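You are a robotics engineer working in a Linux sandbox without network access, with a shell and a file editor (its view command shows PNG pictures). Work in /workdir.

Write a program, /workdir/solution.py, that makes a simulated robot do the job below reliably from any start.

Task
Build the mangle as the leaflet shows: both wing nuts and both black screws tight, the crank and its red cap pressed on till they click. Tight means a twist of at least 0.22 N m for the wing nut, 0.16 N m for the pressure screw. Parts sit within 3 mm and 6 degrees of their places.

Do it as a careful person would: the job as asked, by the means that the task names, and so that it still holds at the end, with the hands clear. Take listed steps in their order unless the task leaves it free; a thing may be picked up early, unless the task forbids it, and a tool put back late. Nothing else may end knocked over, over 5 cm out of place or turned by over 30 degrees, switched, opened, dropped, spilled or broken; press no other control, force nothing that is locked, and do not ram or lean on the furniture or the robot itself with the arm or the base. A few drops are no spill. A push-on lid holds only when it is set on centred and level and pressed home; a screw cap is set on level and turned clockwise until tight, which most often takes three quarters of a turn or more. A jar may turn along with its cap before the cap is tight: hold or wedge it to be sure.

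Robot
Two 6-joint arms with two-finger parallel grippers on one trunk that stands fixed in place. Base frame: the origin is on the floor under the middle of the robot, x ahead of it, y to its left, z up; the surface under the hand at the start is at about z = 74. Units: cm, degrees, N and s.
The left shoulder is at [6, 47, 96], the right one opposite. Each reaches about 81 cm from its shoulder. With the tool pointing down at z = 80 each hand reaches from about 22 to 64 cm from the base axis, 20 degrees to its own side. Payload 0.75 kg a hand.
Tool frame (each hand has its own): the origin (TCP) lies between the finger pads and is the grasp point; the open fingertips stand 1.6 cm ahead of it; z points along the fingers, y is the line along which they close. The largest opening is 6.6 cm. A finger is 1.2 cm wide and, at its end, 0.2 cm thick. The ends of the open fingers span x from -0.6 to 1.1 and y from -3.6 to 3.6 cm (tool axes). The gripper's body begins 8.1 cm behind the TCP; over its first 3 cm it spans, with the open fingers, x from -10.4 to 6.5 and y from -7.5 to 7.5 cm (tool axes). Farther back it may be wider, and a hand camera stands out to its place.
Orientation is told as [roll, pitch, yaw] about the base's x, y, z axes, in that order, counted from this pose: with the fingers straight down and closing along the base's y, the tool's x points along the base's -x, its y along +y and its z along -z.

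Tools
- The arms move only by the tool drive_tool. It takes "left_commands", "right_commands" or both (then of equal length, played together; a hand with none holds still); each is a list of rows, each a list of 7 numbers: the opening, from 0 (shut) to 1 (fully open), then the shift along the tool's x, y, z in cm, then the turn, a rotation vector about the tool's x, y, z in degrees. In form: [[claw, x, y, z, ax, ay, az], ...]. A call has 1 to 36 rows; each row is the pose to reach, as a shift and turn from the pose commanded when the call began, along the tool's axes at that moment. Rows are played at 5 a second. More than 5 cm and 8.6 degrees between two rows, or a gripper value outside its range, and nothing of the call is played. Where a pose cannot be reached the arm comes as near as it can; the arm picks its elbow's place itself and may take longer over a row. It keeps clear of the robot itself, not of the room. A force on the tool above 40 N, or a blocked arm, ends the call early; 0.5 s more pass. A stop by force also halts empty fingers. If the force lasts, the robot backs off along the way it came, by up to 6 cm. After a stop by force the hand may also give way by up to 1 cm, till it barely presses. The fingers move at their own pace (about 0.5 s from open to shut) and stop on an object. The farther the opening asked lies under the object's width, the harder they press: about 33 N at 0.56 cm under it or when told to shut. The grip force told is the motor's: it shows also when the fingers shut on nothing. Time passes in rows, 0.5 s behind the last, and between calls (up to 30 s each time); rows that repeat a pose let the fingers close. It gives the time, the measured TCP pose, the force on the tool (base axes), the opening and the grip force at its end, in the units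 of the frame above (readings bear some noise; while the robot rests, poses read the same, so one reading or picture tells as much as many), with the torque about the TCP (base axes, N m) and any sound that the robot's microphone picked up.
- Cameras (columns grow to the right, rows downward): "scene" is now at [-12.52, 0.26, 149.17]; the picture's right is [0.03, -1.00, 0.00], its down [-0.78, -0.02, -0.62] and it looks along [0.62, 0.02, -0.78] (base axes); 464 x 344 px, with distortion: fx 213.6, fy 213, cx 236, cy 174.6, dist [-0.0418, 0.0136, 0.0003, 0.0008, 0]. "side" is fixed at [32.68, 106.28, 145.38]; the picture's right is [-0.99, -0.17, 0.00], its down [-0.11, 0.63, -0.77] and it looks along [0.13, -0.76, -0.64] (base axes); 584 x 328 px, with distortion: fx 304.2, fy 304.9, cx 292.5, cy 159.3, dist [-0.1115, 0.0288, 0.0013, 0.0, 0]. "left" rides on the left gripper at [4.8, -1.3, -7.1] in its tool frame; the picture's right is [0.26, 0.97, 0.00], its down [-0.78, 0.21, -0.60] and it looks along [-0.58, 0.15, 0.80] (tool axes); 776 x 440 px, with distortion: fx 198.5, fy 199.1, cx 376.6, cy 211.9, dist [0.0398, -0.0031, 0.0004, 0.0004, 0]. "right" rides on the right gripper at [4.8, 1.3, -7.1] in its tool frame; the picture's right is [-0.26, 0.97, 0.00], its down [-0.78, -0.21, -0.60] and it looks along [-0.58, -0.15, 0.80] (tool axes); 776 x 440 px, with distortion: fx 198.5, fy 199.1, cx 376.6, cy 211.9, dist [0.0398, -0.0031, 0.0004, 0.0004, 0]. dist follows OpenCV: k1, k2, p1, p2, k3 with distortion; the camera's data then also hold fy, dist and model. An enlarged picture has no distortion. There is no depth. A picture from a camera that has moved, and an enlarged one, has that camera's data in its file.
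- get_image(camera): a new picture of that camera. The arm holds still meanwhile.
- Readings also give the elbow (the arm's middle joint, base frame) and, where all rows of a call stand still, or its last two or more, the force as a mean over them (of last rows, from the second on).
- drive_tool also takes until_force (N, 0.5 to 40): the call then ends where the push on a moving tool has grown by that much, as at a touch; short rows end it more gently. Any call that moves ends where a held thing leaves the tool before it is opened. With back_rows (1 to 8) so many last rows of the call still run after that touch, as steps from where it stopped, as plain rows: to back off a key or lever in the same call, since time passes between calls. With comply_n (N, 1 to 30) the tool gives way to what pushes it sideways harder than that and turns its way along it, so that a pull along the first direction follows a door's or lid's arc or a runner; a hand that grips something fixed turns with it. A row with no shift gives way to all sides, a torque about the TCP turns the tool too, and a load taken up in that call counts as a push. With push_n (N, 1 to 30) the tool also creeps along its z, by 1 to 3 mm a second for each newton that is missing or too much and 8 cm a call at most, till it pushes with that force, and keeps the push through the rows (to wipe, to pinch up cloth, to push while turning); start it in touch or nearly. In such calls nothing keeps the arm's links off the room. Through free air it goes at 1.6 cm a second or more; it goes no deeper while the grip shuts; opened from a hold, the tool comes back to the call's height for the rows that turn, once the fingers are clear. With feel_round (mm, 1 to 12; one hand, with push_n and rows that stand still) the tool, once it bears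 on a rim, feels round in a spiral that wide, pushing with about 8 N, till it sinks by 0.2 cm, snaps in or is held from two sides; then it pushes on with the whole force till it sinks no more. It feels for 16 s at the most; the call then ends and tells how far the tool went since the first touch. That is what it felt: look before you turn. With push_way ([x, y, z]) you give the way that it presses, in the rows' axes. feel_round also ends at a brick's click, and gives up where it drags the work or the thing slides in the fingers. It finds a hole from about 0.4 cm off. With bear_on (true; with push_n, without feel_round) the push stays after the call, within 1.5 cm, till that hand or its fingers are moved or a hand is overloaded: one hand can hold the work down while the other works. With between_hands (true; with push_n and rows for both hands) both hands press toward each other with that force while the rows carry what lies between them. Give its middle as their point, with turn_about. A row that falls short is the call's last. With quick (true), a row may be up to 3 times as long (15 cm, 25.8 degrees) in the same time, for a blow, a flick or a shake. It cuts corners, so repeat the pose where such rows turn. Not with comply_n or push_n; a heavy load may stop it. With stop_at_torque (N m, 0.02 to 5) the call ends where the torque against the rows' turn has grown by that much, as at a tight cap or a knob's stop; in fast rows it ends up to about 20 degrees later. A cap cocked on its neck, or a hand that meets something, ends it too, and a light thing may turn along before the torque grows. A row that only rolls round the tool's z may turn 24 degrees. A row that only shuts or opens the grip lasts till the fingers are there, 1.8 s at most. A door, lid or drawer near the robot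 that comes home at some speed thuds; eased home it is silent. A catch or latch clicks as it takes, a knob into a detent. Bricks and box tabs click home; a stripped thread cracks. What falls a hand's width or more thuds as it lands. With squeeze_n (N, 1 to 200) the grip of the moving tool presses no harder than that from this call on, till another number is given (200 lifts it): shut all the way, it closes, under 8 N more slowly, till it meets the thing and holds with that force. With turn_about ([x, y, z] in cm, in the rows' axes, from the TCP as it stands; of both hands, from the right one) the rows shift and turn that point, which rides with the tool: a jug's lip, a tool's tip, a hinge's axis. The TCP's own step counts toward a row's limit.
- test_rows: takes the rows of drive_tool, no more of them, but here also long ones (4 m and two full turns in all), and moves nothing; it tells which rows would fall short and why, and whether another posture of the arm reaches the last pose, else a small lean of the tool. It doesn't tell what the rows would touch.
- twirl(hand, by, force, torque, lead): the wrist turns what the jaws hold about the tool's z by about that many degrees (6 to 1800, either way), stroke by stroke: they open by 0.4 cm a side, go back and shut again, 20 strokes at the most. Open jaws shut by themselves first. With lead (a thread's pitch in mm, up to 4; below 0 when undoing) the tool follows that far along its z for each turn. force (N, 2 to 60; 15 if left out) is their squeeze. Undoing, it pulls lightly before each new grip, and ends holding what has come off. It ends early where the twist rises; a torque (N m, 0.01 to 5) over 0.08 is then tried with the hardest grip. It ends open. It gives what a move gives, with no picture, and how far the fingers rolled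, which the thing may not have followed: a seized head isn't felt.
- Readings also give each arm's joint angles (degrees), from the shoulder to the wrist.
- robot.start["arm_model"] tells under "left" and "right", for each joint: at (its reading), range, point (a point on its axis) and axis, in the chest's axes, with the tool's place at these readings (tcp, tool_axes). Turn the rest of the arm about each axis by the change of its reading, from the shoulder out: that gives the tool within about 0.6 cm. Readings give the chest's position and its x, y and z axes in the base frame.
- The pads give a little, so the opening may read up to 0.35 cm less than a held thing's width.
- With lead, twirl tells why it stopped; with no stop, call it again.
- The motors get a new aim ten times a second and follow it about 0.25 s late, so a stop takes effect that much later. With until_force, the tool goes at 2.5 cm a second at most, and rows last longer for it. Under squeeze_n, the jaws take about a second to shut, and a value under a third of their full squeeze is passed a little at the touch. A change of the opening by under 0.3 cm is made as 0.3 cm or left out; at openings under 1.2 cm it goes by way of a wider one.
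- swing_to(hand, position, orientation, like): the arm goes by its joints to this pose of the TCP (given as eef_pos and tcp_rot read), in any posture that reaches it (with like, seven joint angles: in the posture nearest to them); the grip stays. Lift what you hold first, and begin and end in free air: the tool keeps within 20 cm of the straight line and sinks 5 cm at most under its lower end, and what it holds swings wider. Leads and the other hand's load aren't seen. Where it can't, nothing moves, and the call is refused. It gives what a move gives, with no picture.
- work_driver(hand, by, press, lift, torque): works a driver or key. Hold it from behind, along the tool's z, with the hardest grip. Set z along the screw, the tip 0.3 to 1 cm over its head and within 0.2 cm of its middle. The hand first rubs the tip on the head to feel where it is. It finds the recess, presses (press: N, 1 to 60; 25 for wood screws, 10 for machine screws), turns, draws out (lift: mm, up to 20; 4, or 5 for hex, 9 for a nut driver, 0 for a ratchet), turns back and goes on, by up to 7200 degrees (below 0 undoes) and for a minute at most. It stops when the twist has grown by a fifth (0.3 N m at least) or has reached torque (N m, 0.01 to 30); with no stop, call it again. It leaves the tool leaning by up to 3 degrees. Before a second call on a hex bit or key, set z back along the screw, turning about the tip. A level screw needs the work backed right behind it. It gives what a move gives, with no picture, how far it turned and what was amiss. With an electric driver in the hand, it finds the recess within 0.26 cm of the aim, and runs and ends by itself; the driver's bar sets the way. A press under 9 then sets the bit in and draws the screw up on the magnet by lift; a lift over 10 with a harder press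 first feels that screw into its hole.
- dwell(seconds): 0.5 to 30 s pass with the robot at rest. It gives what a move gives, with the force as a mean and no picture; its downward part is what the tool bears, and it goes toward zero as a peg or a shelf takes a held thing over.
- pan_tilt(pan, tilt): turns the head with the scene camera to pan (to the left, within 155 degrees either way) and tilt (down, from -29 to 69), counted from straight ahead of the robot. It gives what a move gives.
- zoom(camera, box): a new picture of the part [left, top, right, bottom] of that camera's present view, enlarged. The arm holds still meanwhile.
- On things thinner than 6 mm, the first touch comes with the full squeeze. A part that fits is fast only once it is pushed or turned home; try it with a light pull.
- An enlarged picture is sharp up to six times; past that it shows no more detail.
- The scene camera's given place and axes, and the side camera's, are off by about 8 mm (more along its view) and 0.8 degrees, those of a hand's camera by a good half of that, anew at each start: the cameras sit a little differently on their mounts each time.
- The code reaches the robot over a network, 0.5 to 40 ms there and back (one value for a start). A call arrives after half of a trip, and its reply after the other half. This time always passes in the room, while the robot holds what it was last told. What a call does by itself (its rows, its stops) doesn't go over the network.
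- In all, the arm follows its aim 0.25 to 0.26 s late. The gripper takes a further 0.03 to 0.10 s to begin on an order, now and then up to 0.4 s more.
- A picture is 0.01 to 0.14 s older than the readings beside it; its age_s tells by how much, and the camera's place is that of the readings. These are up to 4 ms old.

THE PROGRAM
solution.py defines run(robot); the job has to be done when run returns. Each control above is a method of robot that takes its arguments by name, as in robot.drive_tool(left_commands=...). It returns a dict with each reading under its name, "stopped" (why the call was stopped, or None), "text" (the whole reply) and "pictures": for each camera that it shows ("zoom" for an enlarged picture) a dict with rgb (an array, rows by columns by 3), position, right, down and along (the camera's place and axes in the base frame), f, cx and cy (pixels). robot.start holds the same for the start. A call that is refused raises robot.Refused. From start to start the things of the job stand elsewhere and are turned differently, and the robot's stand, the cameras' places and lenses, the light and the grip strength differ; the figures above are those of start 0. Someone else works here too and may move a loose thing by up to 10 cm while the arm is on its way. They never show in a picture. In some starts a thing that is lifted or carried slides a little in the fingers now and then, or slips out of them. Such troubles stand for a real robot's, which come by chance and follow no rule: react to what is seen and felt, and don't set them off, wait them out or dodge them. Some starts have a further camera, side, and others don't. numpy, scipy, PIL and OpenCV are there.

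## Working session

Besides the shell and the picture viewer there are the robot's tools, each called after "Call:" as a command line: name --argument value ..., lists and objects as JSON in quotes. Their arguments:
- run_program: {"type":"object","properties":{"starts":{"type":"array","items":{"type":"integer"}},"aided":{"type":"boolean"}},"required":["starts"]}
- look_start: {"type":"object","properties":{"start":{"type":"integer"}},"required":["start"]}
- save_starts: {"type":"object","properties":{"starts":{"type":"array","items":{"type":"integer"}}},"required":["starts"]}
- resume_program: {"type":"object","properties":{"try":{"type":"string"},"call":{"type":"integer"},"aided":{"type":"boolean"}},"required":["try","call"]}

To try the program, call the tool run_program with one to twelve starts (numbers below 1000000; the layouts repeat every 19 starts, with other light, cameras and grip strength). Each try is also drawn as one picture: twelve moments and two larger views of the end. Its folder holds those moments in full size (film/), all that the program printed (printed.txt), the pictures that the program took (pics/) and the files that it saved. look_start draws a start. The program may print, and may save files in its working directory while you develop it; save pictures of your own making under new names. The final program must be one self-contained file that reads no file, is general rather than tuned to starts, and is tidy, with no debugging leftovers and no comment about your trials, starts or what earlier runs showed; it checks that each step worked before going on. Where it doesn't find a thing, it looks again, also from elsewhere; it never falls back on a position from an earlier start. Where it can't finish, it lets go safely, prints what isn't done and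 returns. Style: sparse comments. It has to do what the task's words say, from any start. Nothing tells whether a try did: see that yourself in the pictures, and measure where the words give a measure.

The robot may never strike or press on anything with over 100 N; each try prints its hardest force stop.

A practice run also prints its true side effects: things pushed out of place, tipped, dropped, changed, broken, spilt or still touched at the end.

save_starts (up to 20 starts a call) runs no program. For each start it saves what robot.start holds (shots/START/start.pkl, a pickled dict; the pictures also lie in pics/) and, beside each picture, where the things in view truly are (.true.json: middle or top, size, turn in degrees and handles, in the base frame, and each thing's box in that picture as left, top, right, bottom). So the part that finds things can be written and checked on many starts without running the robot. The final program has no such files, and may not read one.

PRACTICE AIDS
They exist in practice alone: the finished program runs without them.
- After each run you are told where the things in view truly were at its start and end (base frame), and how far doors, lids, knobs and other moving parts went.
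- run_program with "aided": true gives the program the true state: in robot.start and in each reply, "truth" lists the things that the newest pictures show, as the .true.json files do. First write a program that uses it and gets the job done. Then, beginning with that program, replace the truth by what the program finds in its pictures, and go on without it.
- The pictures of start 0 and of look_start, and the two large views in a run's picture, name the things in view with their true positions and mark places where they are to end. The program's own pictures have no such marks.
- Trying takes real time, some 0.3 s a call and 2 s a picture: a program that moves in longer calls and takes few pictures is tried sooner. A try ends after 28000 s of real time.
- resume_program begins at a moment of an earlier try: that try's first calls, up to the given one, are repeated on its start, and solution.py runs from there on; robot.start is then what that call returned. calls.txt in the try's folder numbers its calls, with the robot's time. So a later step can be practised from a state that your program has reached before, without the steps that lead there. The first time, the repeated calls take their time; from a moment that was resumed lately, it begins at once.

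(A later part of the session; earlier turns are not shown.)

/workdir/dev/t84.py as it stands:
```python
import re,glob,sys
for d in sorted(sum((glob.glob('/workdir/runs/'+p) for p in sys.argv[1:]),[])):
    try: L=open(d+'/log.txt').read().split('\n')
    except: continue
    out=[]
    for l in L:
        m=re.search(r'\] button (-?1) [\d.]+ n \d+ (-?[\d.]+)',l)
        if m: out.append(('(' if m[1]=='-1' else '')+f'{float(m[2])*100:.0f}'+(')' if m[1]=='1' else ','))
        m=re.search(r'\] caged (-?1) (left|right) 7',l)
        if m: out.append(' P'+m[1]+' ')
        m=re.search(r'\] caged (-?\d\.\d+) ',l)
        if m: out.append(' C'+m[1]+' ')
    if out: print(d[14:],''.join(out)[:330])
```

```bash
cd /workdir/dev; cat arm.py; grep -n "board\|BOARD\|RACK\|rack" shapes.py walk.py; cat t83.py; python t83.py 2>&1 | tail -30
```

```text
from world import *

# ---------------------------------------------------------------- an arm

OPEN = 6.6
STIFFNESS = np.array([1.3, 8.0, 3.3, 1.1, 1.15, 0.3])  # N m for each degree


def upright(x, y, z, yaw=0.0, lean=0.0):
    """A tool pose with the fingers down, leaning back over the camera's side."""
    return pose((x, y, z), rot((0, 0, yaw)) @ rot((0, -lean, 0)) @ DOWN)


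def raised(T, height, up=EZ):
    return pose(height * up) @ T


class Arm:
    """Moves one arm to true poses: it allows for the errors of its joints and for their sag and friction."""
    sigmas = np.array([0.4, 0.4, 0.5, 1.5, 2.0, 1.7, 0.8, 0.8, 0.8, 0.3, 0.3, 0.3])

    def __init__(self, robot, side, world):
        self.robot, self.side, self.world = robot, side, world
        self.chain = Chain(robot.start, side)
        self.errors, self.doubt = np.zeros(12), np.diag(self.sigmas ** 2)
        self.fix = np.eye(4)
        self.bias, self.drift, self.stiction = np.zeros(6), np.zeros(6), np.ones(6)
        self.clicks, self.burden = 0, 0.0
        self.read(robot.start)
        self.command, self.adrift = self.chain.forward(self.q), True
        self.claw, self.trail = 1.0, self.command
        self.lens = View(robot.start['pictures'][side])
        self.told_mount = inv(read_pose(robot.start, side)) @ self.lens.told
        self.mount, self.tint = self.told_mount, None

    def read(self, reply):
        self.reply = reply
        self.q = np.array(reply[self.side + '_joint angles'])[[0, 1, 3, 4, 5, 6]]
        exact = self.chain.inverse(read_pose(reply, self.side), self.q)
        if exact is not None and np.abs(exact - self.q).max() < 8:
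            self.q = exact
        self.opening = reply[self.side + '_opening']
        self.clicks += any(word in str(reply.get('heard')) for word in ('snap', 'click'))
        self.force = np.array(reply[self.side + '_ft_force'])
        self.moment = np.array(reply[self.side + '_moment'])
        return reply

    # kinematics

    def footing(self):
        return pose(self.chain.base) @ twist(self.errors[6:]) @ pose(-self.chain.base)

    def forward(self, q):
        return self.footing() @ self.chain.forward(q + self.errors[:6])

    def rates(self, q):
        q = q + self.errors[:6]
        T = self.chain.forward(q)
        return np.c_[carry(pose(R=T[:3, :3].T)) @ self.chain.jacobian(q), carry(inv(T) @ pose(self.chain.base))]

    @property
    def T(self):
        return self.fix @ self.forward(self.q)

    def solve(self, T, near=None, slack=0.6, fixed=False):
        T = inv(self.fix @ self.footing() if fixed else self.footing()) @ T
        q = self.chain.inverse(T, None if near is None else near + self.errors[:6], slack)
        return None if q is None else q - self.errors[:6]

    def reaches(self, T):
        return self.solve(T, self.q, 0.3, True) is not None

    def spare(self, T):
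        """How much farther the wrist could reach."""
        wrist = T[..., :3, :] @ (0, 0, -self.chain.hand, 1)
        return self.chain.upper + self.chain.fore - np.linalg.norm(wrist - self.chain.base, axis=-1)

    # clearance

    def load(self):
        return [(t.kind, inv(self.T) @ t.T) for t in self.world.things if t.carried_by(self)]

    def room(self, T, cloud, opening, load=()):
        """The clearance of the gripper's body, of the fingers and of the load at a tool pose."""
        near = cloud[((cloud - apply(T, (0, 0, -4))) ** 2).sum(1) < 24 ** 2]
        local = apply(inv(T), np.vstack([near, T[:3, 3] + 40]))
        corners = apply(T, np.vstack([BODY.vertices, (0, 0, TIP)]))
        body = min(BODY.distance(local).min(), corners[:-1, 2].min() - TABLE, (corners - DECK[2])[:, ::2].max(1).min())
        beside = np.c_[local[:, 0], np.abs(local[:, 1]) - opening / 2, local[:, 2]]
        beside = beside[(np.abs(beside - (0, 1, -3.5)) < (7, 6, 9.5)).all(1)]
        tips = FINGERS[0].distance(beside).min() if len(beside) else 4.0
        ends = np.vstack([FINGERS[0].solids[0] + (0, opening / 2, 0), FINGERS[1].solids[0] - (0, opening / 2, 0)])
        tips = min(tips, apply(T, ends)[:, 2].min() - TABLE + 0.4)
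        held = 9.0
        for kind, seat in load:
            p = apply(inv(seat), local)
            held = min(held, apply(T @ seat, kind.cloud)[:, 2].min() - TABLE,
                       *(np.maximum(low - p, p - high).max(1).min() for low, high in kind.boxes))
        return np.array([body, tips, held])

    def between(self, a, b, step=4.0, swing=7.0):
        n = max(1, math.ceil(np.abs(b - a).max() / swing))
        while True:
            qs = [a + (b - a) * i / n for i in range(n + 1)]
            poses = [self.chain.forward(q) for q in qs]
            worst = max(max(d / step, w / swing) for d, w in map(gap, poses, poses[1:]))
            if worst <= 1:
                return qs[1:]
            n = math.ceil(n * worst)

    def hoisted(self, q, height, draw=0.0):
        """Joint angles with the wrist raised to a height and drawn in as far as that needs."""
        T = self.chain.forward(q)
        w = apply(T, (0, 0, -self.chain.hand)) - self.chain.base
        z = max(w[2], height - self.chain.base[2])
        r = math.hypot(*w[:2])
        scale = max(min(r - draw, math.sqrt(max(59.5 ** 2 - z * z, 400))), min(r, 20)) / r
        return self.chain.inverse(pose(w * (scale, scale, 0) + (0, 0, z) - w) @ T, q)

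    def reared(self, q, height):
        """Joint angles with the tool straight above where it was, and leaning toward the shoulder as far as that needs."""
        T = self.chain.forward(q)
        T = raised(T, max(height - apply(T, (0, 0, -self.chain.hand))[2], 0))
        axis = unit(np.cross(T[:3, 3] - self.chain.base, EZ))
        poses = (pose(T[:3, 3], rot(lean * axis) @ T[:3, :3]) for lean in range(0, 40, 3))
        return next((self.chain.inverse(P, q) for P in poses if self.spare(P) > 1.0), None)

    def route(self, goal, opening):
        cloud, load = self.world.cloud(arm=self), self.load()

        def room(q):
            return self.room(self.forward(q), cloud, opening, load)

        ends = [(self.forward(q)[:3, 3], room(q)) for q in (self.q, goal)]

        def free(q, growth):
            p = self.forward(q)[:3, 3]
            need = np.min([np.minimum(r - 0.2 + growth * np.linalg.norm(p - at), 0.8 + 8 * growth) for at, r in ends], axis=0)
            return (room(q) >= need).all()

        lifts = (self.hoisted, self.reared, lambda q, z: self.hoisted(q, z, 6))
        tries = [[]] + [[lift(self.q, z), lift(goal, z)] for lift in lifts for z in range(102, 140, 4)]
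        plain = sum(all(q is not None for q in stops) for stops in tries)
        rng = np.random.default_rng(0)
        for _ in range(60):
            tries.append([self.hoisted(q + rng.normal(0, [6, 0, 0, 0, 8, 10]), rng.uniform(104, 135), rng.uniform(0, 18))
                          for q in (self.q, goal)])
        tries = [stops for stops in tries if all(q is not None for q in stops)]
        for growth, count in ((0.15, plain), (0.06, plain), (0.1, None), (0.02, None)):
            for stops in tries[:count]:
                path = [q for a, b in zip([self.q] + stops, stops + [goal]) if np.abs(a - b).max() > 0.05
                        for q in self.between(a, b)] or [goal]
                halves = [(a + b) / 2 for a, b in zip([self.q] + path, path)]
                if all(free(q, growth) for q in path[:-1] + halves):
                    return path
        raise Barred(f'no free way for the {self.side} arm')

    # motion

    def band(self, q):
        """The middle and the half width of the range in which a joint may rest off its command."""
        points, axes, T = self.chain.frames(q)
        weight = 2.5 * (points[2] - points[1]) + 1.5 * (points[3] - points[2]) + 10 * T[:3, 2]
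        g = np.cross(weight, -EZ) @ axes[1] / 30
        hand = np.cross(T[:3, 2], -EZ) @ axes.T
        middle = np.array([0, 0.08 + 0.3 * g, 0.7, 0.4 * hand[3], 0.4 * hand[4], -0.05])
        half = np.array([0.22, 0.33 + 0.125 * abs(g), 0.63, 0.2, 0.25, 0.42])
        sag = self.burden * np.cross(axes, T[:3, 3] - points)[:, 2] / 100 / STIFFNESS
        return middle + self.bias + self.drift - sag, half * self.stiction

    def send(self, poses, claws=None, **options):
        """Plays commanded poses; after a stop, the command is taken to be where the arm has got to."""
        claws = [self.claw] * len(poses) if claws is None else claws
        rows, last = [], self.command
        for T, claw in zip(poses, claws):
            d, w = gap(last, T)
            rolls = d < 1e-3 and angle(last[:3, 2], T[:3, 2]) < 0.01
            n = max(1, math.ceil(max(d / 4.9, w / (23.5 if rolls else 8.5))))
            rows += [(claw, blend(last, T, (i + 1) / n)) for i in range(n)]
            last = T
        for i in range(0, len(rows), 36):
            part, back = rows[i:i + 36], inv(self.command)
            steps = [[float(v) for v in (claw, *untwist(back @ T))] for claw, T in part]
            reply = self.read(self.robot.drive_tool(**{self.side + '_commands': steps}, **options))
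            self.claw, self.trail = part[-1][0], self.T
            if reply['stopped']:
                line = [blend(a, b, s) for a, b in zip([self.command] + [T for _, T in part], [T for _, T in part])
                        for s in np.linspace(0, 1, 9)]
                here = self.chain.forward(self.q - self.band(self.q)[0])
                self.command, self.adrift = min(line, key=lambda T: np.dot(gap(T, here), (1, 0.1))), True
                if 'now the measured one' in reply['stopped']:
                    self.command = read_pose(reply, self.side)
                if 'left the tool' in reply['stopped']:
                    self.trail = part[max(np.argmin([gap(T, here)[0] for _, T in part]) - 3, 0)][1]
                    raise Lost
                if 'passed its limit' in reply['stopped'] or 'blocked' in reply['stopped']:
                    raise Bump
                return reply
            self.command = part[-1][1]
            if self.opening < 0.08 and self.load():
                self.trail = part[0][1]
                raise Lost
            if 'out of reach' in reply['text']:
                self.command, self.adrift = self.chain.forward(self.q - self.band(self.q)[0]), True
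                self.resync()
                raise Bump
        return reply

    def follow(self, path, learn=True, **options):
        """Takes the joints along a path, each led by as much as it lags."""
        aim = self.chain.inverse(self.command, self.q)
        lag = self.q - aim if aim is not None else self.band(self.q)[0]
        length = gap(self.chain.forward(self.q), self.chain.forward(path[-1]))[0] + 0.1 * np.abs(path[-1] - self.q).max()
        self.drift *= math.exp(-length / 4)
        poses, way, last = [], np.zeros(6), self.q
        for q in path:
            middle, half = self.band(q)
            moves = np.abs(q - last) > 0.04
            way = np.where(moves, np.sign(q - last), way)
            lag = np.where(way != 0, middle - way * half, np.clip(lag, middle - 1.3 * half, middle + 1.3 * half))
            last = np.where(moves, q, last)
            poses.append(self.chain.forward(q - lag))
        reply = self.send(poses, **options)
        if learn and not reply['stopped']:
            miss = np.clip(np.where(way != 0, self.q - path[-1], 0), -0.8, 0.8)
            self.drift += 0.8 * miss
            if length > 3:
                self.bias += 0.1 * miss
                self.stiction = np.clip(self.stiction - 0.06 * way * miss / half * self.stiction, 0.4, 2.0)
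        return reply

    def resync(self):
        """Tells the robot the command afresh."""
        q = self.chain.inverse(self.command, self.q)
        if q is not None:
            self.swing(q)

    def swing(self, q):
        T = self.chain.forward(q)
        angles = Rotation.from_matrix(T[:3, :3] @ DOWN).as_euler('xyz', degrees=True)
        try:
            self.read(self.robot.swing_to(hand=self.side, position=T[:3, 3].tolist(), orientation=angles.tolist(),
                                          like=np.insert(q, 2, 0).tolist()))
            self.command, self.adrift = T, False
        except self.robot.Refused:
            pass

    def travel(self, T, opening=None, slack=0.6):
        """Goes to a pose by a free way."""
        goal = self.solve(T, slack=slack)
        if goal is None:
            raise Barred(f'out of the {self.side} arm\'s reach')
        path = self.route(goal, max(self.opening, opening or 0))
        self.fix = np.eye(4)
        if opening is not None:
            self.claw = opening / OPEN
        before = path[-2] if len(path) > 1 else self.q
        if self.follow(path[:-1] + [0.3 * before + 0.7 * goal, goal])['stopped']:
            raise Bump
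        if self.adrift:
            self.resync()

    def line(self, T, step=2.0, learn=True, **options):
        """Goes straight to a pose."""
        start = self.T
        d, w = gap(start, T)
        n = max(1, math.ceil(max(d / step, w / 6)))
        return self.trace([blend(start, T, (i + 1) / n) for i in range(n)], learn, **options)

    def trace(self, poses, learn=True, **options):
        path = [self.q]
        for T in poses:
            path.append(self.solve(T, path[-1], 0.15, True))
            if path[-1] is None:
                raise Barred(f'out of the {self.side} arm\'s reach')
        return self.follow(path[1:], learn, **options)

    def relax(self, share=1.0, **options):
        """Brings the command toward where the arm is, so that it neither presses nor creeps on."""
        self.send([blend(self.command, self.chain.forward(self.q - self.band(self.q)[0]), share)], **options)

    def push(self, T, way, force):
        """Leads the joints past a pose, at which the tool is held up, by as much as gives a force."""
        q = self.solve(T, self.q, 0.0, True)
        if q is None:
            raise Barred(f'out of the {self.side} arm\'s reach')
        J, (middle, half) = self.chain.jacobian(q), self.band(q)
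        lead = np.degrees(force * way @ J[:3]) / 100 / STIFFNESS
        lead += half * np.tanh(2 * np.linalg.solve(J, np.r_[way, 0, 0, 0])) * min(force / 4, 1)
        most = 6.8 / np.linalg.norm(J[:3, 0])
        lead[0] = np.clip(lead[0], -most, most)
        goal = self.chain.forward(q - middle + lead)
        return self.send([blend(self.command, goal, s) for s in (0.35, 0.7, 1, 1, 1)])

    def miss(self, T, points, up=EZ):
        """How far points of the tool are off a pose; the way along which it is to go counts less."""
        off = apply(T, points) - apply(self.T, points)
        return np.linalg.norm(off - 0.55 * np.outer(off @ up, up), axis=-1).max()

    def settle(self, T, tolerance=0.07, points=((0, 0, TIP),), tries=5, up=EZ):
        """Creeps to a pose until the given points of the tool are within a tolerance."""
        self.misses = []  #DBG
        for n in range(tries):
            self.misses.append(round(float(self.miss(T, points, up)), 2))  #DBG
            if self.miss(T, points, up) < tolerance * (1 + 0.25 * n) and gap(self.T, T)[1] < 1.0:
                return
            self.line(T)
        self.misses.append(round(float(self.miss(T, points, up)), 2))  #DBG

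    def rub(self, T, a, b, turns=3):
        """Rubs round a pose in a widening spiral with the half axes a and b."""
        s = np.arange(1, 8 * turns + 1) / 8
        steps = (0.25 + 0.75 * s / turns)[:, None] * (np.outer(np.cos(2 * np.pi * s), a) + np.outer(np.sin(2 * np.pi * s), b))
        return self.trace([P for P in (pose(step) @ T for step in (*steps, -0.3 * a, 0 * a)) if self.reaches(P)], False)

    def roll(self, degrees, **options):
        """Turns the last joint alone, clockwise as seen from behind the hand."""
        return self.send([self.command @ turn(0, 0, degrees * s) for s in (0.5, 1)], **options)

    def grip(self, opening, squeeze=None):
        self.claw = min(opening / OPEN, 1.0)
        return self.send([self.command], **({} if squeeze is None else {'squeeze_n': squeeze}))

    # the hand's camera

    def look(self, point=None, half=0.0):
        """A picture from the hand, enlarged round a point if that gains anything."""
        window = None
        if point is not None:
            p = apply(inv(self.T @ self.mount), point)
            ball = p + half * np.array([unit(np.cross(p, (math.cos(a), math.sin(a), 0))) for a in np.arange(8) * np.pi / 4])
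            uv, size = self.lens.project(ball), np.array([self.lens.w, self.lens.h])
            zoom = min(5.0, *size / np.ptp(uv, axis=0))
            if zoom > 1.3 and p[2] > 1:
                low = np.clip((uv.min(0) + uv.max(0) - size / zoom) / 2, 0, size - size / zoom)
                window = [int(v) for v in (*low, *(low + size / zoom))]
        if window is None:
            picture = self.robot.get_image(camera=self.side)['pictures'][self.side]
        else:
            picture = self.robot.zoom(camera=self.side, box=window)['pictures']['zoom']
        view = View(picture, self.tint)
        q = self.chain.inverse(view.told @ inv(self.told_mount), self.q)
        self.creep = None if q is None else q - self.q  #DBG
        if q is not None and 0.03 < np.abs(q - self.q).max() < 3:
            self.q = q
        return Sight(view, self, self.q, self.mount, fingers(inv(self.mount), self.opening))
shapes.py:45:FLOOR, SLOT_FOOT, BRACKET_TOP, BRACKET_PIN_Y, BAR = 1.6, 4.6, 7.2, 6.8, 1.15
shapes.py:51:            slab(9.8, 11.2, [(4.6, SLOT_FOOT), (8.6, 6.63), (8.6, BRACKET_TOP), (4.6, BRACKET_TOP)]),
shapes.py:52:            lathe([(BRACKET_TOP, 0.3), (8.6, 0.3), (8.75, 0.16)], WALL_X, BRACKET_PIN_Y, 12)]
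shapes.py:102:def board_shape():
shapes.py:175:    'rack': Kind(Shape(mirrored([box(4.6, 6.4, -6.3, 6.3, 0, 1.8)], 0) + [box(-4.6, 4.6, -0.6, 0.6, 0, 0.7)],
shapes.py:177:    'board': Kind(board_shape(), 'wood', 360, 2),
walk.py:5:BRACKET_LOAD = 13.0
walk.py:9:# along the wall, height, lean and merit of the grasps for towing: on a bracket, or else on the post above it
walk.py:33:    """The states that the frame passes while a lifted bracket is swung round the far corner and drawn away from it."""
walk.py:112:        """How much reach the left arm has left for taking a bracket, at the best lean that keeps it off the deck."""
walk.py:120:        """First pulls of the best ways to a goal: the bracket to take and the frame's poses on the way.
walk.py:170:        """Draws the frame over the table by one of its brackets, taking some of its weight."""
walk.py:187:                for arm.burden in (0.5 * BRACKET_LOAD, BRACKET_LOAD, 1.25 * BRACKET_LOAD):
walk.py:229:        """Walks the frame, bracket by bracket, to where the hands can work on all of it."""
import re,glob,collections
takes=collections.Counter(); slips=collections.Counter()
for d in sorted(glob.glob('/workdir/runs/07[2-9]*')+glob.glob('/workdir/runs/08*')):
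    try: L=open(d+'/log.txt').read().split('\n')
    except: continue
    last=None; out=[]; n=0
    for l in L:
        m=re.match(r'\[(\d+) (\d+)s\] take (.*?) (left|right) .*opening ([\d.]+)',l)
        if m: last=m; n+=1; takes[m[3]]+=1
        if 'tow ' in l: last=None
        m=re.match(r'\s*\[(\d+)\] drive_tool stopped=stopped in row (\d+).*left the tool.*heard=(.*)',l)
        if m and last: out.append(f'{last[3][:6]}#{n}+{int(m[1])-int(last[1])}r{m[2]}{"T" if "thud" in m[3] else ""}'); slips[last[3]]+=1
    print(d[14:],n,*out)
print({k:(slips[k],v) for k,v in takes.items()})
076_start37 29
076_start48 36 blue r#7+2r4 wing n#19+2r5 wing n#20+17r1
076_start52 35 pan#3+2r25T button#17+2r7T top ba#22+2r8T
076_start59 35 blue r#8+1r2 button#16+2r5T wing n#23+2r6T
076_start71 33 pan#3+2r6 pan#5+4r6 spring#15+2r30T
078_start100 4
078_start101 5
078_start102 5
078_start103 3
078_start104 4
078_start106 3
078_start119 4
078_start138 5
079_start195 36
079_start196 29
079_start197 28 screw#28+2r2
079_start198 28
079_start199 27
079_start201 26
079_start202 26
079_start207 28 spring#13+1r2 top ba#17+2r5 wing n#19+129r7
080_start209 17 spring#17+2r5T
080_start210 28 board#24+2r4
080_start212 32
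080_start216 33
080_start218 39 spring#11+2r7T board#26+2r12T board#28+6r11 board#29+1r2 board#31+6r11 board#32+6r10 board#34+1r2 board#35+6r11 board#36+6r10 board#37+2r1
080_start221 39 brass #5+2r19T
080_start222 33 red be#9+2r1 wing n#23+2r21T wing n#24+19r1 board#30+2r25T
080_start223 31 red be#12+2r1 crank#27+2r1
{'top bar': (4, 84), 'pan': (4, 118), 'brass bearing': (3, 110), 'drive roller': (0, 41), 'blue roller': (2, 42), 'red bearing': (3, 108), 'spring': (5, 136), 'button': (4, 104), 'wing nut': (6, 137), 'screw': (5, 80), 'board': (20, 145), 'crank': (4, 42), 'cap': (0, 41)}
```

```bash
cd /workdir/dev; python t84.py '0[78]*' | cut -c1-420 | tail -32; sed -n 40,200p shapes.py
```

```text
072_start20 (-36,-34) C-0.15 (-33,-33) C-0.22 (-34,-39) C-0.29 (-36,-13) P-1 (-20,-1)
072_start23 (-35,-40) C-0.15 (-32,-10) P-1 (-34,-38) C-0.22 (8,-25) P1 (12,5)
074_start25 (-14,-19)
074_start27 (-38,-38) C-0.15 (-30,-13) P-1 (-29,-34) C-0.22 (-6,-7)
074_start32 (-32,-33) C-0.15 (35,13) P-1 (35,12) C0.15 (-28,-1) P-1 (-31,2) C-0.15 (34,24) C0.15 (-26,-16) P-1 (-25,-14) C-0.15 (-34,-24) C-0.22 (35,21) C0.15 (-27,-21) C-0.15 (6,3)
074_start43 (-33,-35) C-0.15 (-31,-1) P-1 (-31,5) C-0.22 (-5,-2)
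076_start35 (3,-24) P1 (10,-28) C-0.15 (23,-35) P1 (20,-35) P1 (21,-26) P1 (9,-30) C-0.22 (36,14) P-1 (26,9) C0.15 (26,-4) P-1 (23,-6)
076_start36 (2,-18)
076_start37 (-37,-30) C-0.15 (-38,-15) P-1 (-1,-35) C-0.22 (-38,-15) P-1 (6,-28) C-0.29 (-10,-10)
076_start48 (37,35) C0.15 (-26,-16) P-1 (-12,-4)
076_start52 (-35,-30) C-0.15 (-35,-5) P-1 (10,-35) C-0.22 (19,20)
076_start59 (31,34) C0.15 (35,34) C0.22 (36,34) C0.29 (36,34) C0.36 (34,15) P-1 (33,25) C0.40 (24,24) C0.40 (6,3)
076_start71 (-31,-40) C-0.15 (-34,-37) C-0.22 (8,-17)
079_start195 (-36,-25) C-0.15 (-37,-2) P-1 (-35,-1) C-0.22 (-33,-8) P-1 (-36,-4) C-0.29 (24,14) P-1 (21,9) C0.15 (4,-0)
079_start196 (32,27) C0.15 (30,24) C0.22 (7,-12)
079_start198 (-32,-4) P-1 (-22,35) P1 (-30,5) C-0.15 (-34,24) P-1 (-36,14) C-0.22 (12,29) P1 (5,-32) C-0.29 (29,34) C0.15 (2,10)
079_start201 (-35,-29) C-0.15 (-8,-31) P1 (-8,-33) C-0.22 (-3,1)
079_start207 (-35,-30) C-0.15 (-35,-30) C-0.22 (4,-35) P1 (-33,-29) C-0.29 (-33,-30) C-0.36 (-3,-33) P1 (-35,-2) C-0.40 (3,4)
080_start210 (-34,-31) C-0.15 (-34,-31) C-0.22 (10,12)
080_start212 (-36,-35) C-0.15 (-31,-35) C-0.22 (-33,-6) P-1 (-32,-31) C-0.29 (27,9) P-1 (16,16)
080_start216 (-36,-35) C-0.15 (-33,-36) C-0.22 (-36,-37) C-0.29 (-38,-36) C-0.36 (-38,-38) C-0.40 (-11,-36) P1 (-15,-42) C-0.40 (-16,-5)
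080_start221 (-40,34) P-1 (-38,32) P-1 (-36,33) P-1 (-38,33) P-1 (-38,33) P-1 (-37,32) P-1 (-37,32) P-1 (-38,32) P-1 (-34,33) P-1 (-34,32) P-1 (-37,32) P-1 (-37,31) P-1 (-7,32) C0.15 (-32,33) P1 (-39,33) P-1 (-38,32) P-1 (-36,34) P-1 (-37,33) P-1 
080_start223 (-36,-26) C-0.15 (-32,-33) C-0.22 (28,21) C0.15 (-35,-29) C-0.15 (-35,-33) C-0.22 (29,28) C0.15 (-35,2) P-1 (7,-28) C-0.15 (-33,10) P-1 (-36,15) P-1 (-2,-33) C-0.22 (30,33) C0.15 (-35,-25) C-0.15 (-35,-31) C-0.22 (0,4)
            for _, T in slide(view, tips, told, 0.11 * view.f[0], keep=3)]
    return max(fits, key=lambda f: f.score)


WALL_X, STUD_Y, POST_TOP, STUD_TOP = 10.5, 3.1, 16.6, 19.6
FLOOR, SLOT_FOOT, BRACKET_TOP, BRACKET_PIN_Y, BAR = 1.6, 4.6, 7.2, 6.8, 1.15


def frame_shape(topped=False):
    half = [slab(9.8, 11.2, [(0.82, SLOT_FOOT), (4.6, SLOT_FOOT), (4.6, 12.6), (1.5, 12.6), (0.82, 11.83)]),
            box(9.8, 11.2, 1.5, 4.6, 12.6, POST_TOP - 0.1),
            slab(9.8, 11.2, [(4.6, SLOT_FOOT), (8.6, 6.63), (8.6, BRACKET_TOP), (4.6, BRACKET_TOP)]),
            lathe([(BRACKET_TOP, 0.3), (8.6, 0.3), (8.75, 0.16)], WALL_X, BRACKET_PIN_Y, 12)]
    wall = mirrored(half, 1) + [slab(9.8, 11.2, [(-6.35, FLOOR), (6.35, FLOOR), (4.6, SLOT_FOOT), (-4.6, SLOT_FOOT)]),
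                                box(8.62, 8.92, -5.16, 5.16, FLOOR, 2.15)]
    solids = mirrored(wall, 0) + mirrored([box(-8.92, 8.92, 5.16, 5.46, FLOOR, 2.15)], 1)
    solids.append(np.vstack([box(-12.17, 12.17, -7.41, 7.41, 0.48, 1.48), box(-12.05, 12.05, -7.3, 7.3, 0.36, FLOOR)]))
    for k in (1, -1):
        solids.append(lathe([(POST_TOP - 0.1, 0.38), (19.48, 0.38), (19.63, 0.24)], k * WALL_X, k * STUD_Y, 12))
        solids.append(lathe([(POST_TOP - 0.1, 0.37), (17.5, 0.37), (17.65, 0.23)], k * WALL_X, -k * STUD_Y, 12))
    more, holes = ([s + (0, 0, POST_TOP) for s in part] if topped else [] for part in bar_parts())
    return Shape(solids + more, holes, step=0.25, only=lambda p: p[:, 2] > 0.9,
                 colours=['green'] * (len(solids) - 4) + ['steel'] * 4 + ['green'] * len(more))


def cheeks():
    """A bearing: two notched flanges and the web between them."""
    r, zc = 0.66, 1.82
    arc = [(r * math.cos(a), zc - r * math.sin(a)) for a in np.radians([0, 30, 60, 90])]
    half = [slab(0.79, 1.18, [(0.98, 2.2), (1.9, 2.2), (1.9, 0), (r, 0), (r, 1.86)])]
    half += [slab(0.79, 1.18, [a, b, (b[0], 0), (a[0], 0)]) for a, b in zip(arc, arc[1:])]
    return mirrored(mirrored(half, 1), 0) + [box(-0.79, 0.79, -0.745, 0.745, 0.01, 1.08)]


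def lying(profile, n=24):
    return lathe(profile, n=n)[:, [2, 0, 1]]


def roller_shape(colour, end):
    body = lying([(-8.5, 1.9), (-8.4, 2.0), (8.4, 2.0), (8.5, 1.9)])
    steel = [lying([(-12.4, 0.48), (-12.28, 0.6), (end - 0.12, 0.6), (end, 0.48)], 16)]
    if end > 13:
        steel += [lying([(a, r), (b, r)], 16) for a, b, r in ((-9.0, -8.5, 1.0), (8.5, 9.0, 1.0), (11.85, 12.45, 0.9))]
    return Shape([body] + steel, step=0.15, colours=[colour] + ['steel'] * len(steel))


def pan_shape():
    def rim(x, y, r, z):
        return np.array([(sx * (x - r) + r * math.cos(a), sy * (y - r) + r * math.sin(a), z)
                         for k, (sx, sy) in enumerate(((1, 1), (-1, 1), (-1, -1), (1, -1)))
                         for a in (k + np.arange(4) / 3) * np.pi / 2])
    return Shape([np.vstack([rim(8.45, 4.95, 0.45, 0), rim(8.48, 4.98, 0.45, 1.98)])], [rim(8.23, 4.73, 0.25, 1.981)],
                 step=0.2, colours='white')


def bar_parts():
    rib = np.array([(k * x, y, z) for k in (1, -1) for y in (0.5, -0.5)
                    for x, z in ((7.8, BAR), (7.8, 1.6), (5.5, 2.22), (2.5, 2.5), (0.1, 2.58))])
    holes = [ring(k * WALL_X, j * STUD_Y, BAR + 0.001, 0.44, 12) for k in (1, -1) for j in (-1, 0, 1)]
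    return mirrored([box(9.2, 11.8, -4.6, 4.6, 0, BAR)], 0) + [box(-9.2, 9.2, -1.3, 1.3, 0, BAR), rib], holes


def board_shape():
    tongue = slab(-8.52, 8.52, [(1.97, 0), (3.98, 0), (3.98, 0.58), (2.9, 0.97), (1.97, 0.97)])
    return Shape([box(-11.8, 11.8, -1.79, 1.98, 0, 0.97), tongue],
                 [ring(k * WALL_X, 0, 0.971, 0.37, 12) for k in (1, -1)], step=0.15, colours='wood')


def nut_shape():
    wing = np.array([(x, y, z) for y in (-0.17, 0.17)
                     for x, z in ((0.7, 0.23), (1.61, 0.79), (1.7, 1.95), (1.22, 1.95), (0.61, 1.17))])
    return Shape([lathe([(0, 0.81), (1.17, 0.81)])] + mirrored([wing], 0), [ring(0, 0, 1.171, 0.44)],
                 step=0.08, colours='steel')


KNOB_Z, KNOB_TOP = 4.9, 6.02


def screw_shape():
    lobe = np.array([(k * (x - d), j * y, z) for z, d in ((KNOB_Z, 0), (KNOB_TOP - 0.12, 0), (KNOB_TOP, 0.12))
                     for x, y in ((1.58, 0.12), (1.45, 0.36), (1.12, 0.65)) for k in (1, -1) for j in (1, -1)])
    return Shape([apply(turn(0, 0, 60 * k), lobe) for k in range(3)] + [lathe([(0, 0.26), (0.12, 0.38), (KNOB_Z, 0.38)], n=12)],
                 step=0.1, colours=['black'] * 3 + ['steel'])


HUB = 1.6


def crank_shape():
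    grip = lathe([(0.95, 0.68), (3.0, 1.03), (6.25, 1.03), (6.8, 0.6)], 4.76, 0, 24)
    return Shape([lathe([(0, 1.2), (HUB, 1.2)], n=24), box(0, 5.3, -0.78, 0.78, 0, 0.95), grip],
                 [ring(0, 0, HUB + 0.001, 0.64)], step=0.1, colours=['green', 'green', 'wood'])


def resting_poses(shape, centre, period):
    """The ways in which a thing comes to rest on the table, other than upright."""
    planes, found = ConvexHull(shape.vertices).equations, []
    heights = -planes @ np.r_[centre, 1]
    for plane, height in sorted(zip(planes, heights), key=lambda p: p[1]):
        n = plane[:3]
        azimuth = wrap(math.degrees(math.atan2(n[1], n[0])) - 10, period) + 10 if period and abs(n[2]) < 0.999 else 0
        R = rot((0, angle(n, -EZ), 0)) @ rot((0, 0, -azimuth))
        stable = (planes @ np.r_[centre + height * n, 1]).max() < 1e-6 and height < heights.min() + 1.2
        alike = np.ptp(np.sort(shape.vertices @ R[2]) - np.sort(shape.vertices[:, 2])) < 0.03
        if stable and not alike and all(angle(R[2], T[2, :3]) > 17 for T in [np.eye(4)] + found):
            found.append(pose((0, 0, TABLE - plane[3]), R))
    return found


class Kind:
    """A sort of thing: its shape, the colour to look for, the turn after which it repeats, its heights at rest."""

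    def __init__(self, shape, colour, period, count=1, heights=(0.0,), tumbles=True):
        self.shape, self.colour, self.period, self.count = shape, colour, period, count
        self.low, self.high = shape.vertices.min(0), shape.vertices.max(0)
        self.size = np.linalg.norm((self.high - self.low)[:2]) / 2
        self.boxes = [(s.min(0), s.max(0)) for s in (shape.solids if self.size > 5 else [shape.vertices])]
        grid = np.stack(np.meshgrid(*[np.linspace(a + 0.05, b - 0.05, math.ceil((b - a) / 1.1) + 1)
                                      for a, b in zip(self.low, self.high)]), -1).reshape(-1, 3)
        points = np.vstack([shape.vertices, shape.points, grid[shape.contains(grid)]])
        self.cloud = points[np.unique(np.round(points / 0.6), axis=0, return_index=True)[1]]
        self.rests = [shift(0, 0, TABLE + height) for height in heights]
        if tumbles:
            hulls = [ConvexHull(solid) for solid in shape.solids]
            centre = np.average([h.points[h.vertices].mean(0) for h in hulls], 0, [h.volume for h in hulls])
            self.rests += resting_poses(shape, centre, period)
        self.on_table = [n for n, T in enumerate(self.rests) if apply(T, shape.vertices)[:, 2].min() < TABLE + 0.1]


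SCREW_X, SCREW_REST = 3.05, 0.6
KINDS = {
    'frame': Kind(frame_shape(), 'green', 180, tumbles=False),
    'top bar': Kind(Shape(*bar_parts(), step=0.15, colours='green'), 'green', 180, tumbles=False),
    'blue roller': Kind(roller_shape('blue', 12.4), 'blue', 180, 1, (2.8, 2.0), False),
    'drive roller': Kind(roller_shape('cream', 15.3), 'cream', 360, 1, (2.8, 2.0), False),
    'rack': Kind(Shape(mirrored([box(4.6, 6.4, -6.3, 6.3, 0, 1.8)], 0) + [box(-4.6, 4.6, -0.6, 0.6, 0, 0.7)],
                       colours='wood'), 'wood', 180, tumbles=False),
    'board': Kind(board_shape(), 'wood', 360, 2),
    'pan': Kind(pan_shape(), 'white', 180, tumbles=False),
    'block': Kind(Shape([box(-5, 5, -2, 2, 0, 3)], step=0.15, colours='wood'), 'wood', 180, tumbles=False),
    'screw': Kind(screw_shape(), 'black', 60, 2, (SCREW_REST,)),
    'crank': Kind(crank_shape(), 'green', 360),
    'red bearing': Kind(Shape([s * (1, 1, -1) + (0, 0, 2.2) for s in cheeks()]
                              + [lathe([(2.19, 0.6), (3.2, 0.6), (3.4, 0.4)])], step=0.1, colours='red'), 'red', 180, 2),
    'cap': Kind(Shape([lathe([(0, 1.07), (1.25, 1.07), (1.36, 0.9), (1.45, 0.5)], n=24)],
                      [ring(0, 0, -0.001, r)[::-1] for r in (0.62, 1.07)], step=0.08, colours='red', creases=False), 'red', 0),
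    'brass bearing': Kind(Shape(cheeks(), step=0.1, colours='brass'), 'brass', 180, 2),
    'button': Kind(Shape([lathe([(0.72, 1.1), (1.4, 1.1), (1.5, 1.0)], n=24), lathe([(0, 0.42), (0.2, 0.62), (0.72, 0.62)])],
                         [ring(0, 0, 1.501, 1.03)] + [ring(0, 0, z, r)[::-1] for z, r in ((-0.001, 0.42), (0.719, 0.64), (0.719, 1.1))],
                         step=0.08, colours='brass', creases=False), 'brass', 0, 2),
    'spring': Kind(Shape([lathe([(0, 0.85), (0.12, 0.97), (2.7, 0.97), (2.82, 0.85)], n=24)], step=0.08, colours='steel',
                         creases=False), 'steel', 0, 2),
    'wing nut': Kind(nut_shape(), 'steel', 180, 2),
}
TOPPED_FRAME = frame_shape(True)
HOLLOW_PAN = Shape([], plain=mirrored([box(8.2, 8.48, -4.98, 4.98, 0, 1.98)], 0) + mirrored([box(-8.48, 8.48, 4.7, 4.98, 0, 1.98)], 1)
                   + [box(-8.48, 8.48, -4.98, 4.98, 0, 0.15)])
KINDS['pan'].cloud = KINDS['pan'].cloud[HOLLOW_PAN.distance(KINDS['pan'].cloud) < 0.1]
```

```bash
cd /workdir/dev; cat drive.py; cat harness.py; cat off.py; cat lg; cat show.py
```

```text
# usage: drive.py [RUN STATE] -> writes a development solution.py; prints the call to resume at
import sys,re,glob
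STEPS='survey prepare put_pan walk_frame put_brass put_rollers put_red put_springs put_buttons put_bar put_nuts put_screws put_boards put_crank put_cap right_springs'.split()
state=None; steps=STEPS
a=sys.argv[1:]
P=([float(x[1:]) for x in a if x[0]=='%']+[0])[0]; a=[x for x in a if x[0]!='%']
until=[x[1:] for x in a if x[0]==':']; a=[x for x in a if x[0]!=':']
if a:
    d=glob.glob(f'/workdir/runs/{a[0]}*')[0]; state=f'{d}/state_{a[1]}.pkl'; steps=STEPS[STEPS.index(a[1])+1:]
    print(d.split('/')[-1],re.search(f'saved {a[1]} at call (\\d+)',open(d+'/log.txt').read())[1])
if until: steps=steps[:steps.index(until[0])+1]
open('/workdir/solution.py','w').write(f'''import sys; sys.path.insert(0,'/workdir/dev')
from job import *
import harness
@harness.guard
def run(robot):
    J=harness.begin(robot,Job,{state!r})
    harness.drops(robot,{P})
    try:
        for step in {steps!r}:
            getattr(J,step)(); J.save(step)
    except Exception:
        harness.failed(); J.withdraw()
    else:
        if step=='right_springs': J.withdraw()
''')
# development harness: counts calls, saves states for resume_program, saves debug pictures
import pickle,sys,json,os,traceback
from pfit import draw
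from geo import *
np.set_printoptions(precision=2,suppress=True,linewidth=200)
class Proxy:
    def __init__(s,r,n=0): s._r=r; s.n=n; s.start=r.start; s.Refused=r.Refused; s.t=r.start['time']
    def __getattr__(s,k):
        if k.startswith('_'): raise AttributeError(k)
        f=getattr(s._r,k)
        def call(**kw):
            fell=False
            key=f'{DOOM[0]}_commands'
            if key in kw:
                rows=kw[key]
                if rows[-1][0]>0: DOOM[0]=None
                elif len(rows)>DOOM[1]:
                    rows=[list(x) for x in rows[:DOOM[1]+3]]
                    for x in rows[DOOM[1]:]: x[0]=min(DOOM[2],1.0)
                    kw[key]=rows; fell=True; DOOM[0]=None
                else: DOOM[1]-=len(rows)+2
                DOOM[1]=max(DOOM[1],0)
            s.n+=1; r=f(**kw); s.t=r.get('time',s.t)
            if fell: r=dict(r); r['stopped']='INJECTED: the held thing left the tool'
            if r.get('stopped') and 'torque' not in r['stopped'] or 'heard' in r: LOG.write(f"  [{s.n}] {k} stopped={r.get('stopped')} heard={r.get('heard')}\n"); LOG.flush()
            with open('texts.txt','a') as o: o.write(f"#{s.n} {k} { {a:b for a,b in kw.items() if 'commands' not in a} } keys={[a for a in r if not a.startswith(('left_','right_'))]}\n{r.get('text')}\n")
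            return r
        return call
    def __getstate__(s): return {'n':s.n}
    def __setstate__(s,d): s.__dict__.update(d)
LOG=None; K=[0]; DOOM=[None,0,0]
def drops(robot,p,names=None,lo=1,hi=20):
    import world
    rng=np.random.default_rng(int(abs(robot.start['left_eef_pos'][0])*1000)+int(time.time())); old=world.Thing.attach; seen=set()
    def attach(t,host,seat):
        old(t,host,seat)
        if hasattr(host,'side') and id(t) not in seen and (names is None or t.name in names) and rng.random()<p:
            seen.add(id(t)); DOOM[:]=[host.side,int(rng.integers(lo,hi)),(host.opening+1.5)/6.6]
    world.Thing.attach=attach
def log(self,text,sight=None,things=(),fit=None):
    tag=''
    if sight is not None:
        K[0]+=1; tag=f' <{K[0]}>'; back=inv(sight.camera); items=[]
        for t in things:
            X=fit.T if fit is not None and t is things[0] else back@t.T
            items.append((t.shape,X,self.world.screens(sight,[t,*t.merged])))
        cv2.imwrite(f'dbg/{K[0]}.jpg',draw(sight.view,items,False)[:,:,::-1],[1,92])
        cv2.imwrite(f'dbg/{K[0]}r.png',sight.view.rgb[:,:,::-1])
        v=sight.view
        P(open(f'dbg/{K[0]}.pkl','wb')).dump(dict(text=text,view={k:getattr(v,k,None) for k in ('f','c','dist','told','tint','level')},camera=sight.camera,lens=sight.lens,items=items,names=[t.name for t in things],priors=[back@t.T for t in things]))
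    LOG.write(f'[{self.robot.n} {self.robot.t:.0f}s] {text}{tag}\n'); LOG.flush()
class P(pickle.Pickler):
    def persistent_id(s,o):
        if type(o).__name__ not in ('Kind','Shape'): return None
        from shapes import KINDS
        for k,v in KINDS.items():
            if o is v: return ('kind',k)
            if o is v.shape: return ('shape',k)
        import shapes
        for i,v in enumerate(shapes.FINGERS+[shapes.TOPPED_FRAME]):
            if o is v: return ('other',i)
class U(pickle.Unpickler):
    def persistent_load(s,p):
        from shapes import KINDS
        import shapes
        if p[0]=='other': return (shapes.FINGERS+[shapes.TOPPED_FRAME])[p[1]]
        return KINDS[p[1]] if p[0]=='kind' else KINDS[p[1]].shape
def save(job,name):
    for a in (job.left,job.right):
        a.reply={k:v for k,v in a.reply.items() if k!='pictures'}
        for k in ('smooth','chroma','light','rgb'): a.lens.__dict__.pop(k,None)
    P(open(f'state_{name}.pkl','wb')).dump(job); log(job,f'=== saved {name} at call {job.robot.n}')
def load(f): return U(open(f,'rb')).load()
def begin(robot,cls,state=None):
    global LOG
    LOG=open('log.txt','w'); os.makedirs('dbg',exist_ok=True); cls.log=log; cls.save=save
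    if state:
        job=load(state)
        for t in job.world.things:
            t.__dict__.setdefault('merged',[]); t.__dict__.setdefault('grasp',None); t.__dict__.setdefault('source',None); t.__dict__.setdefault('width',0)
            if t.name=='screw' and t.host is not None and getattr(t.host,'name','')=='block': t.seat[2,3]=0.6
        job.__dict__.setdefault('unrest',0.0); job.__dict__.setdefault('dice',np.random.default_rng(0))
        job.robot.__init__(robot,job.robot.n)
        for a in (job.left,job.right): a.__dict__.setdefault('clicks',0); a.__dict__.setdefault('burden',0); a.__dict__.setdefault('trail',a.command); a.read(robot.start)
        return job
    return cls(Proxy(robot))

def failed():
    tb=traceback.format_exc(); LOG.write(tb); LOG.flush(); print(tb[-120:])
def guard(f):
    def run(robot):
        t0=time.time()
        try: f(robot)
        except Exception:
            tb=traceback.format_exc(); LOG.write(tb); LOG.flush(); print(tb[-120:])
        import resource; u=resource.getrusage(resource.RUSAGE_SELF); print('real',round(time.time()-t0),'cpu',round(u.ru_utime),'MB',u.ru_maxrss//1000)
    return run

def report(items):
    F=[x for x in items if 'frame' in x['name']]
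    if not F: return ''
    F=F[0]; R=rot((0,0,F['yaw'])); out=[]
    for x in items:
        p=R.T@(np.array(x['centre'])-F['centre'])
        if np.abs(p[:2]).max()<16 and x is not F: out.append(f"{x['name'][:14]} {p[0]:.2f} {p[1]:.2f} {x['centre'][2]-74:.2f} t{x['tilt']}")
    return f"frame {F['centre']} {F['yaw']} | "+' | '.join(out)
# offline helpers: load a saved state with a robot that does nothing
from job import *
import harness,glob
Job.log=lambda self,text,*a,**k: print(text)
def state(run,step):
    J=harness.load(glob.glob(f'/workdir/runs/{run}*')[0]+f'/state_{step}.pkl')
    for a in (J.left,J.right): a.__dict__.setdefault('clicks',0); a.__dict__.setdefault('burden',0)
    J.__dict__.setdefault('unrest',0.0); J.__dict__.setdefault('dice',np.random.default_rng(0))
    return J
#!/bin/bash
# lg RUNPREFIX [from-pattern] : log without traceback noise
f=$(ls -d /workdir/runs/$1*|head -1)/log.txt
if [ -n "$2" ]; then sed -n "/$2/,\$p" $f; else cat $f; fi | grep -v "^    \|calibrate\|^$\|^During\|^Traceback" | sed 's/  File "\/workdir\/dev\//  /; s/\[ */[/g; s/  */ /g' | cut -c1-170
import sys,glob,cv2
from sheet import sheet
d=glob.glob(f'/workdir/runs/{sys.argv[1]}*')[0]; cols=int(sys.argv[2]); w=int(sys.argv[3])
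def f(k): return f'{d}/dbg/{k}.png' if k.endswith('r') else f'{d}/dbg/{k}.jpg' if k[0].isdigit() else glob.glob(f'{d}/film/*{k[1:]}*')[0]
sheet([cv2.imread(f(k))[:,:,::-1] for k in sys.argv[4:]],cols,w,tags=sys.argv[4:])
```

```bash
cd /workdir/dev; sed -n 1,40p shapes.py; cp -r /workdir/dev/*.py bak/ 2>/dev/null; python drive.py 080_start221 put_cap
```

```text
from vis import *

# ---------------------------------------------------------------- the hand and the parts (cm)

TABLE = 74.0
TIP = 1.6
PAD_X = 0.3


def finger_shapes():
    wedge = np.array([(0.874, 0, TIP), (-0.146, 0, TIP), (1.746, 0.427, -3), (-1.744, 0.427, -3),
                      (0.874, 0.065, TIP), (-0.146, 0.065, TIP), (1.773, 2.129, -3), (-1.744, 2.129, -3)])
    root = np.array([(x, y, z) for x, z in ((1.75, -3), (-1.75, -3), (1.9, -4), (1.9, -9), (-1.9, -9), (-2.3, -5.3))
                     for y in (0.5, 2.13 if z == -3 else 2.6)])
    hump = np.array([(1.92 + 0.9 * math.cos(a), y, -5.15 + 0.9 * math.sin(a)) for a in np.arange(10) * np.pi / 5
                     for y in (0.6, 2.6)])
    return [[s * (1, k, 1) for s in (wedge, root, hump)] for k in (1, -1)]


FINGERS = [Shape([], plain=s) for s in finger_shapes()]


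BODY = Shape([], plain=[
    np.vstack([box(-1.9, 1.9, -7.7, 7.7, -10.1, -7.7), box(-2.5, 2.2, -7.7, 7.7, -10.1, -9.5), box(-3.4, 3, -2, 2, -10.1, -9.5)]),
    box(-3.5, 2.6, -2.6, 2.6, -14, -9.5), box(-3.5, 3.5, -3.5, 3.5, -23, -14),
    slab(-2.2, 2.2, [(-10.4, -9.6), (-11.45, -12.1), (-8.1, -13.8), (-3.3, -13.8), (-3.3, -10.2)])[:, [1, 0, 2]],
    slab(-2.1, 2.1, [(1.9, -8.4), (5.7, -7.3), (6.65, -8.5), (5.15, -9.7), (1.9, -9.4)])[:, [1, 0, 2]]])


def fingers(T, opening):
    return [(f, T @ shift(0, k * opening / 2, 0)) for f, k in zip(FINGERS, (1, -1))]


def find_mount(view, told, opening):
    """The tool's true pose in the hand camera's frame, from the outline of the fingertips."""
    solids = [s[0] + (0, k * opening / 2, 0) for s, k in zip(finger_shapes(), (1, -1))]
    tips = Shape(solids, step=0.12, only=lambda p: p[:, 2] > -2.6)
    prior = spread(0.4, 0.4, 0.5, 0.3, 0.3, 0.3)
    fits = [refine(view, tips, T, prior, reaches=(20, 10, 5, 3), anchor=told)
            for _, T in slide(view, tips, told, 0.11 * view.f[0], keep=3)]
080_start221 1266
```

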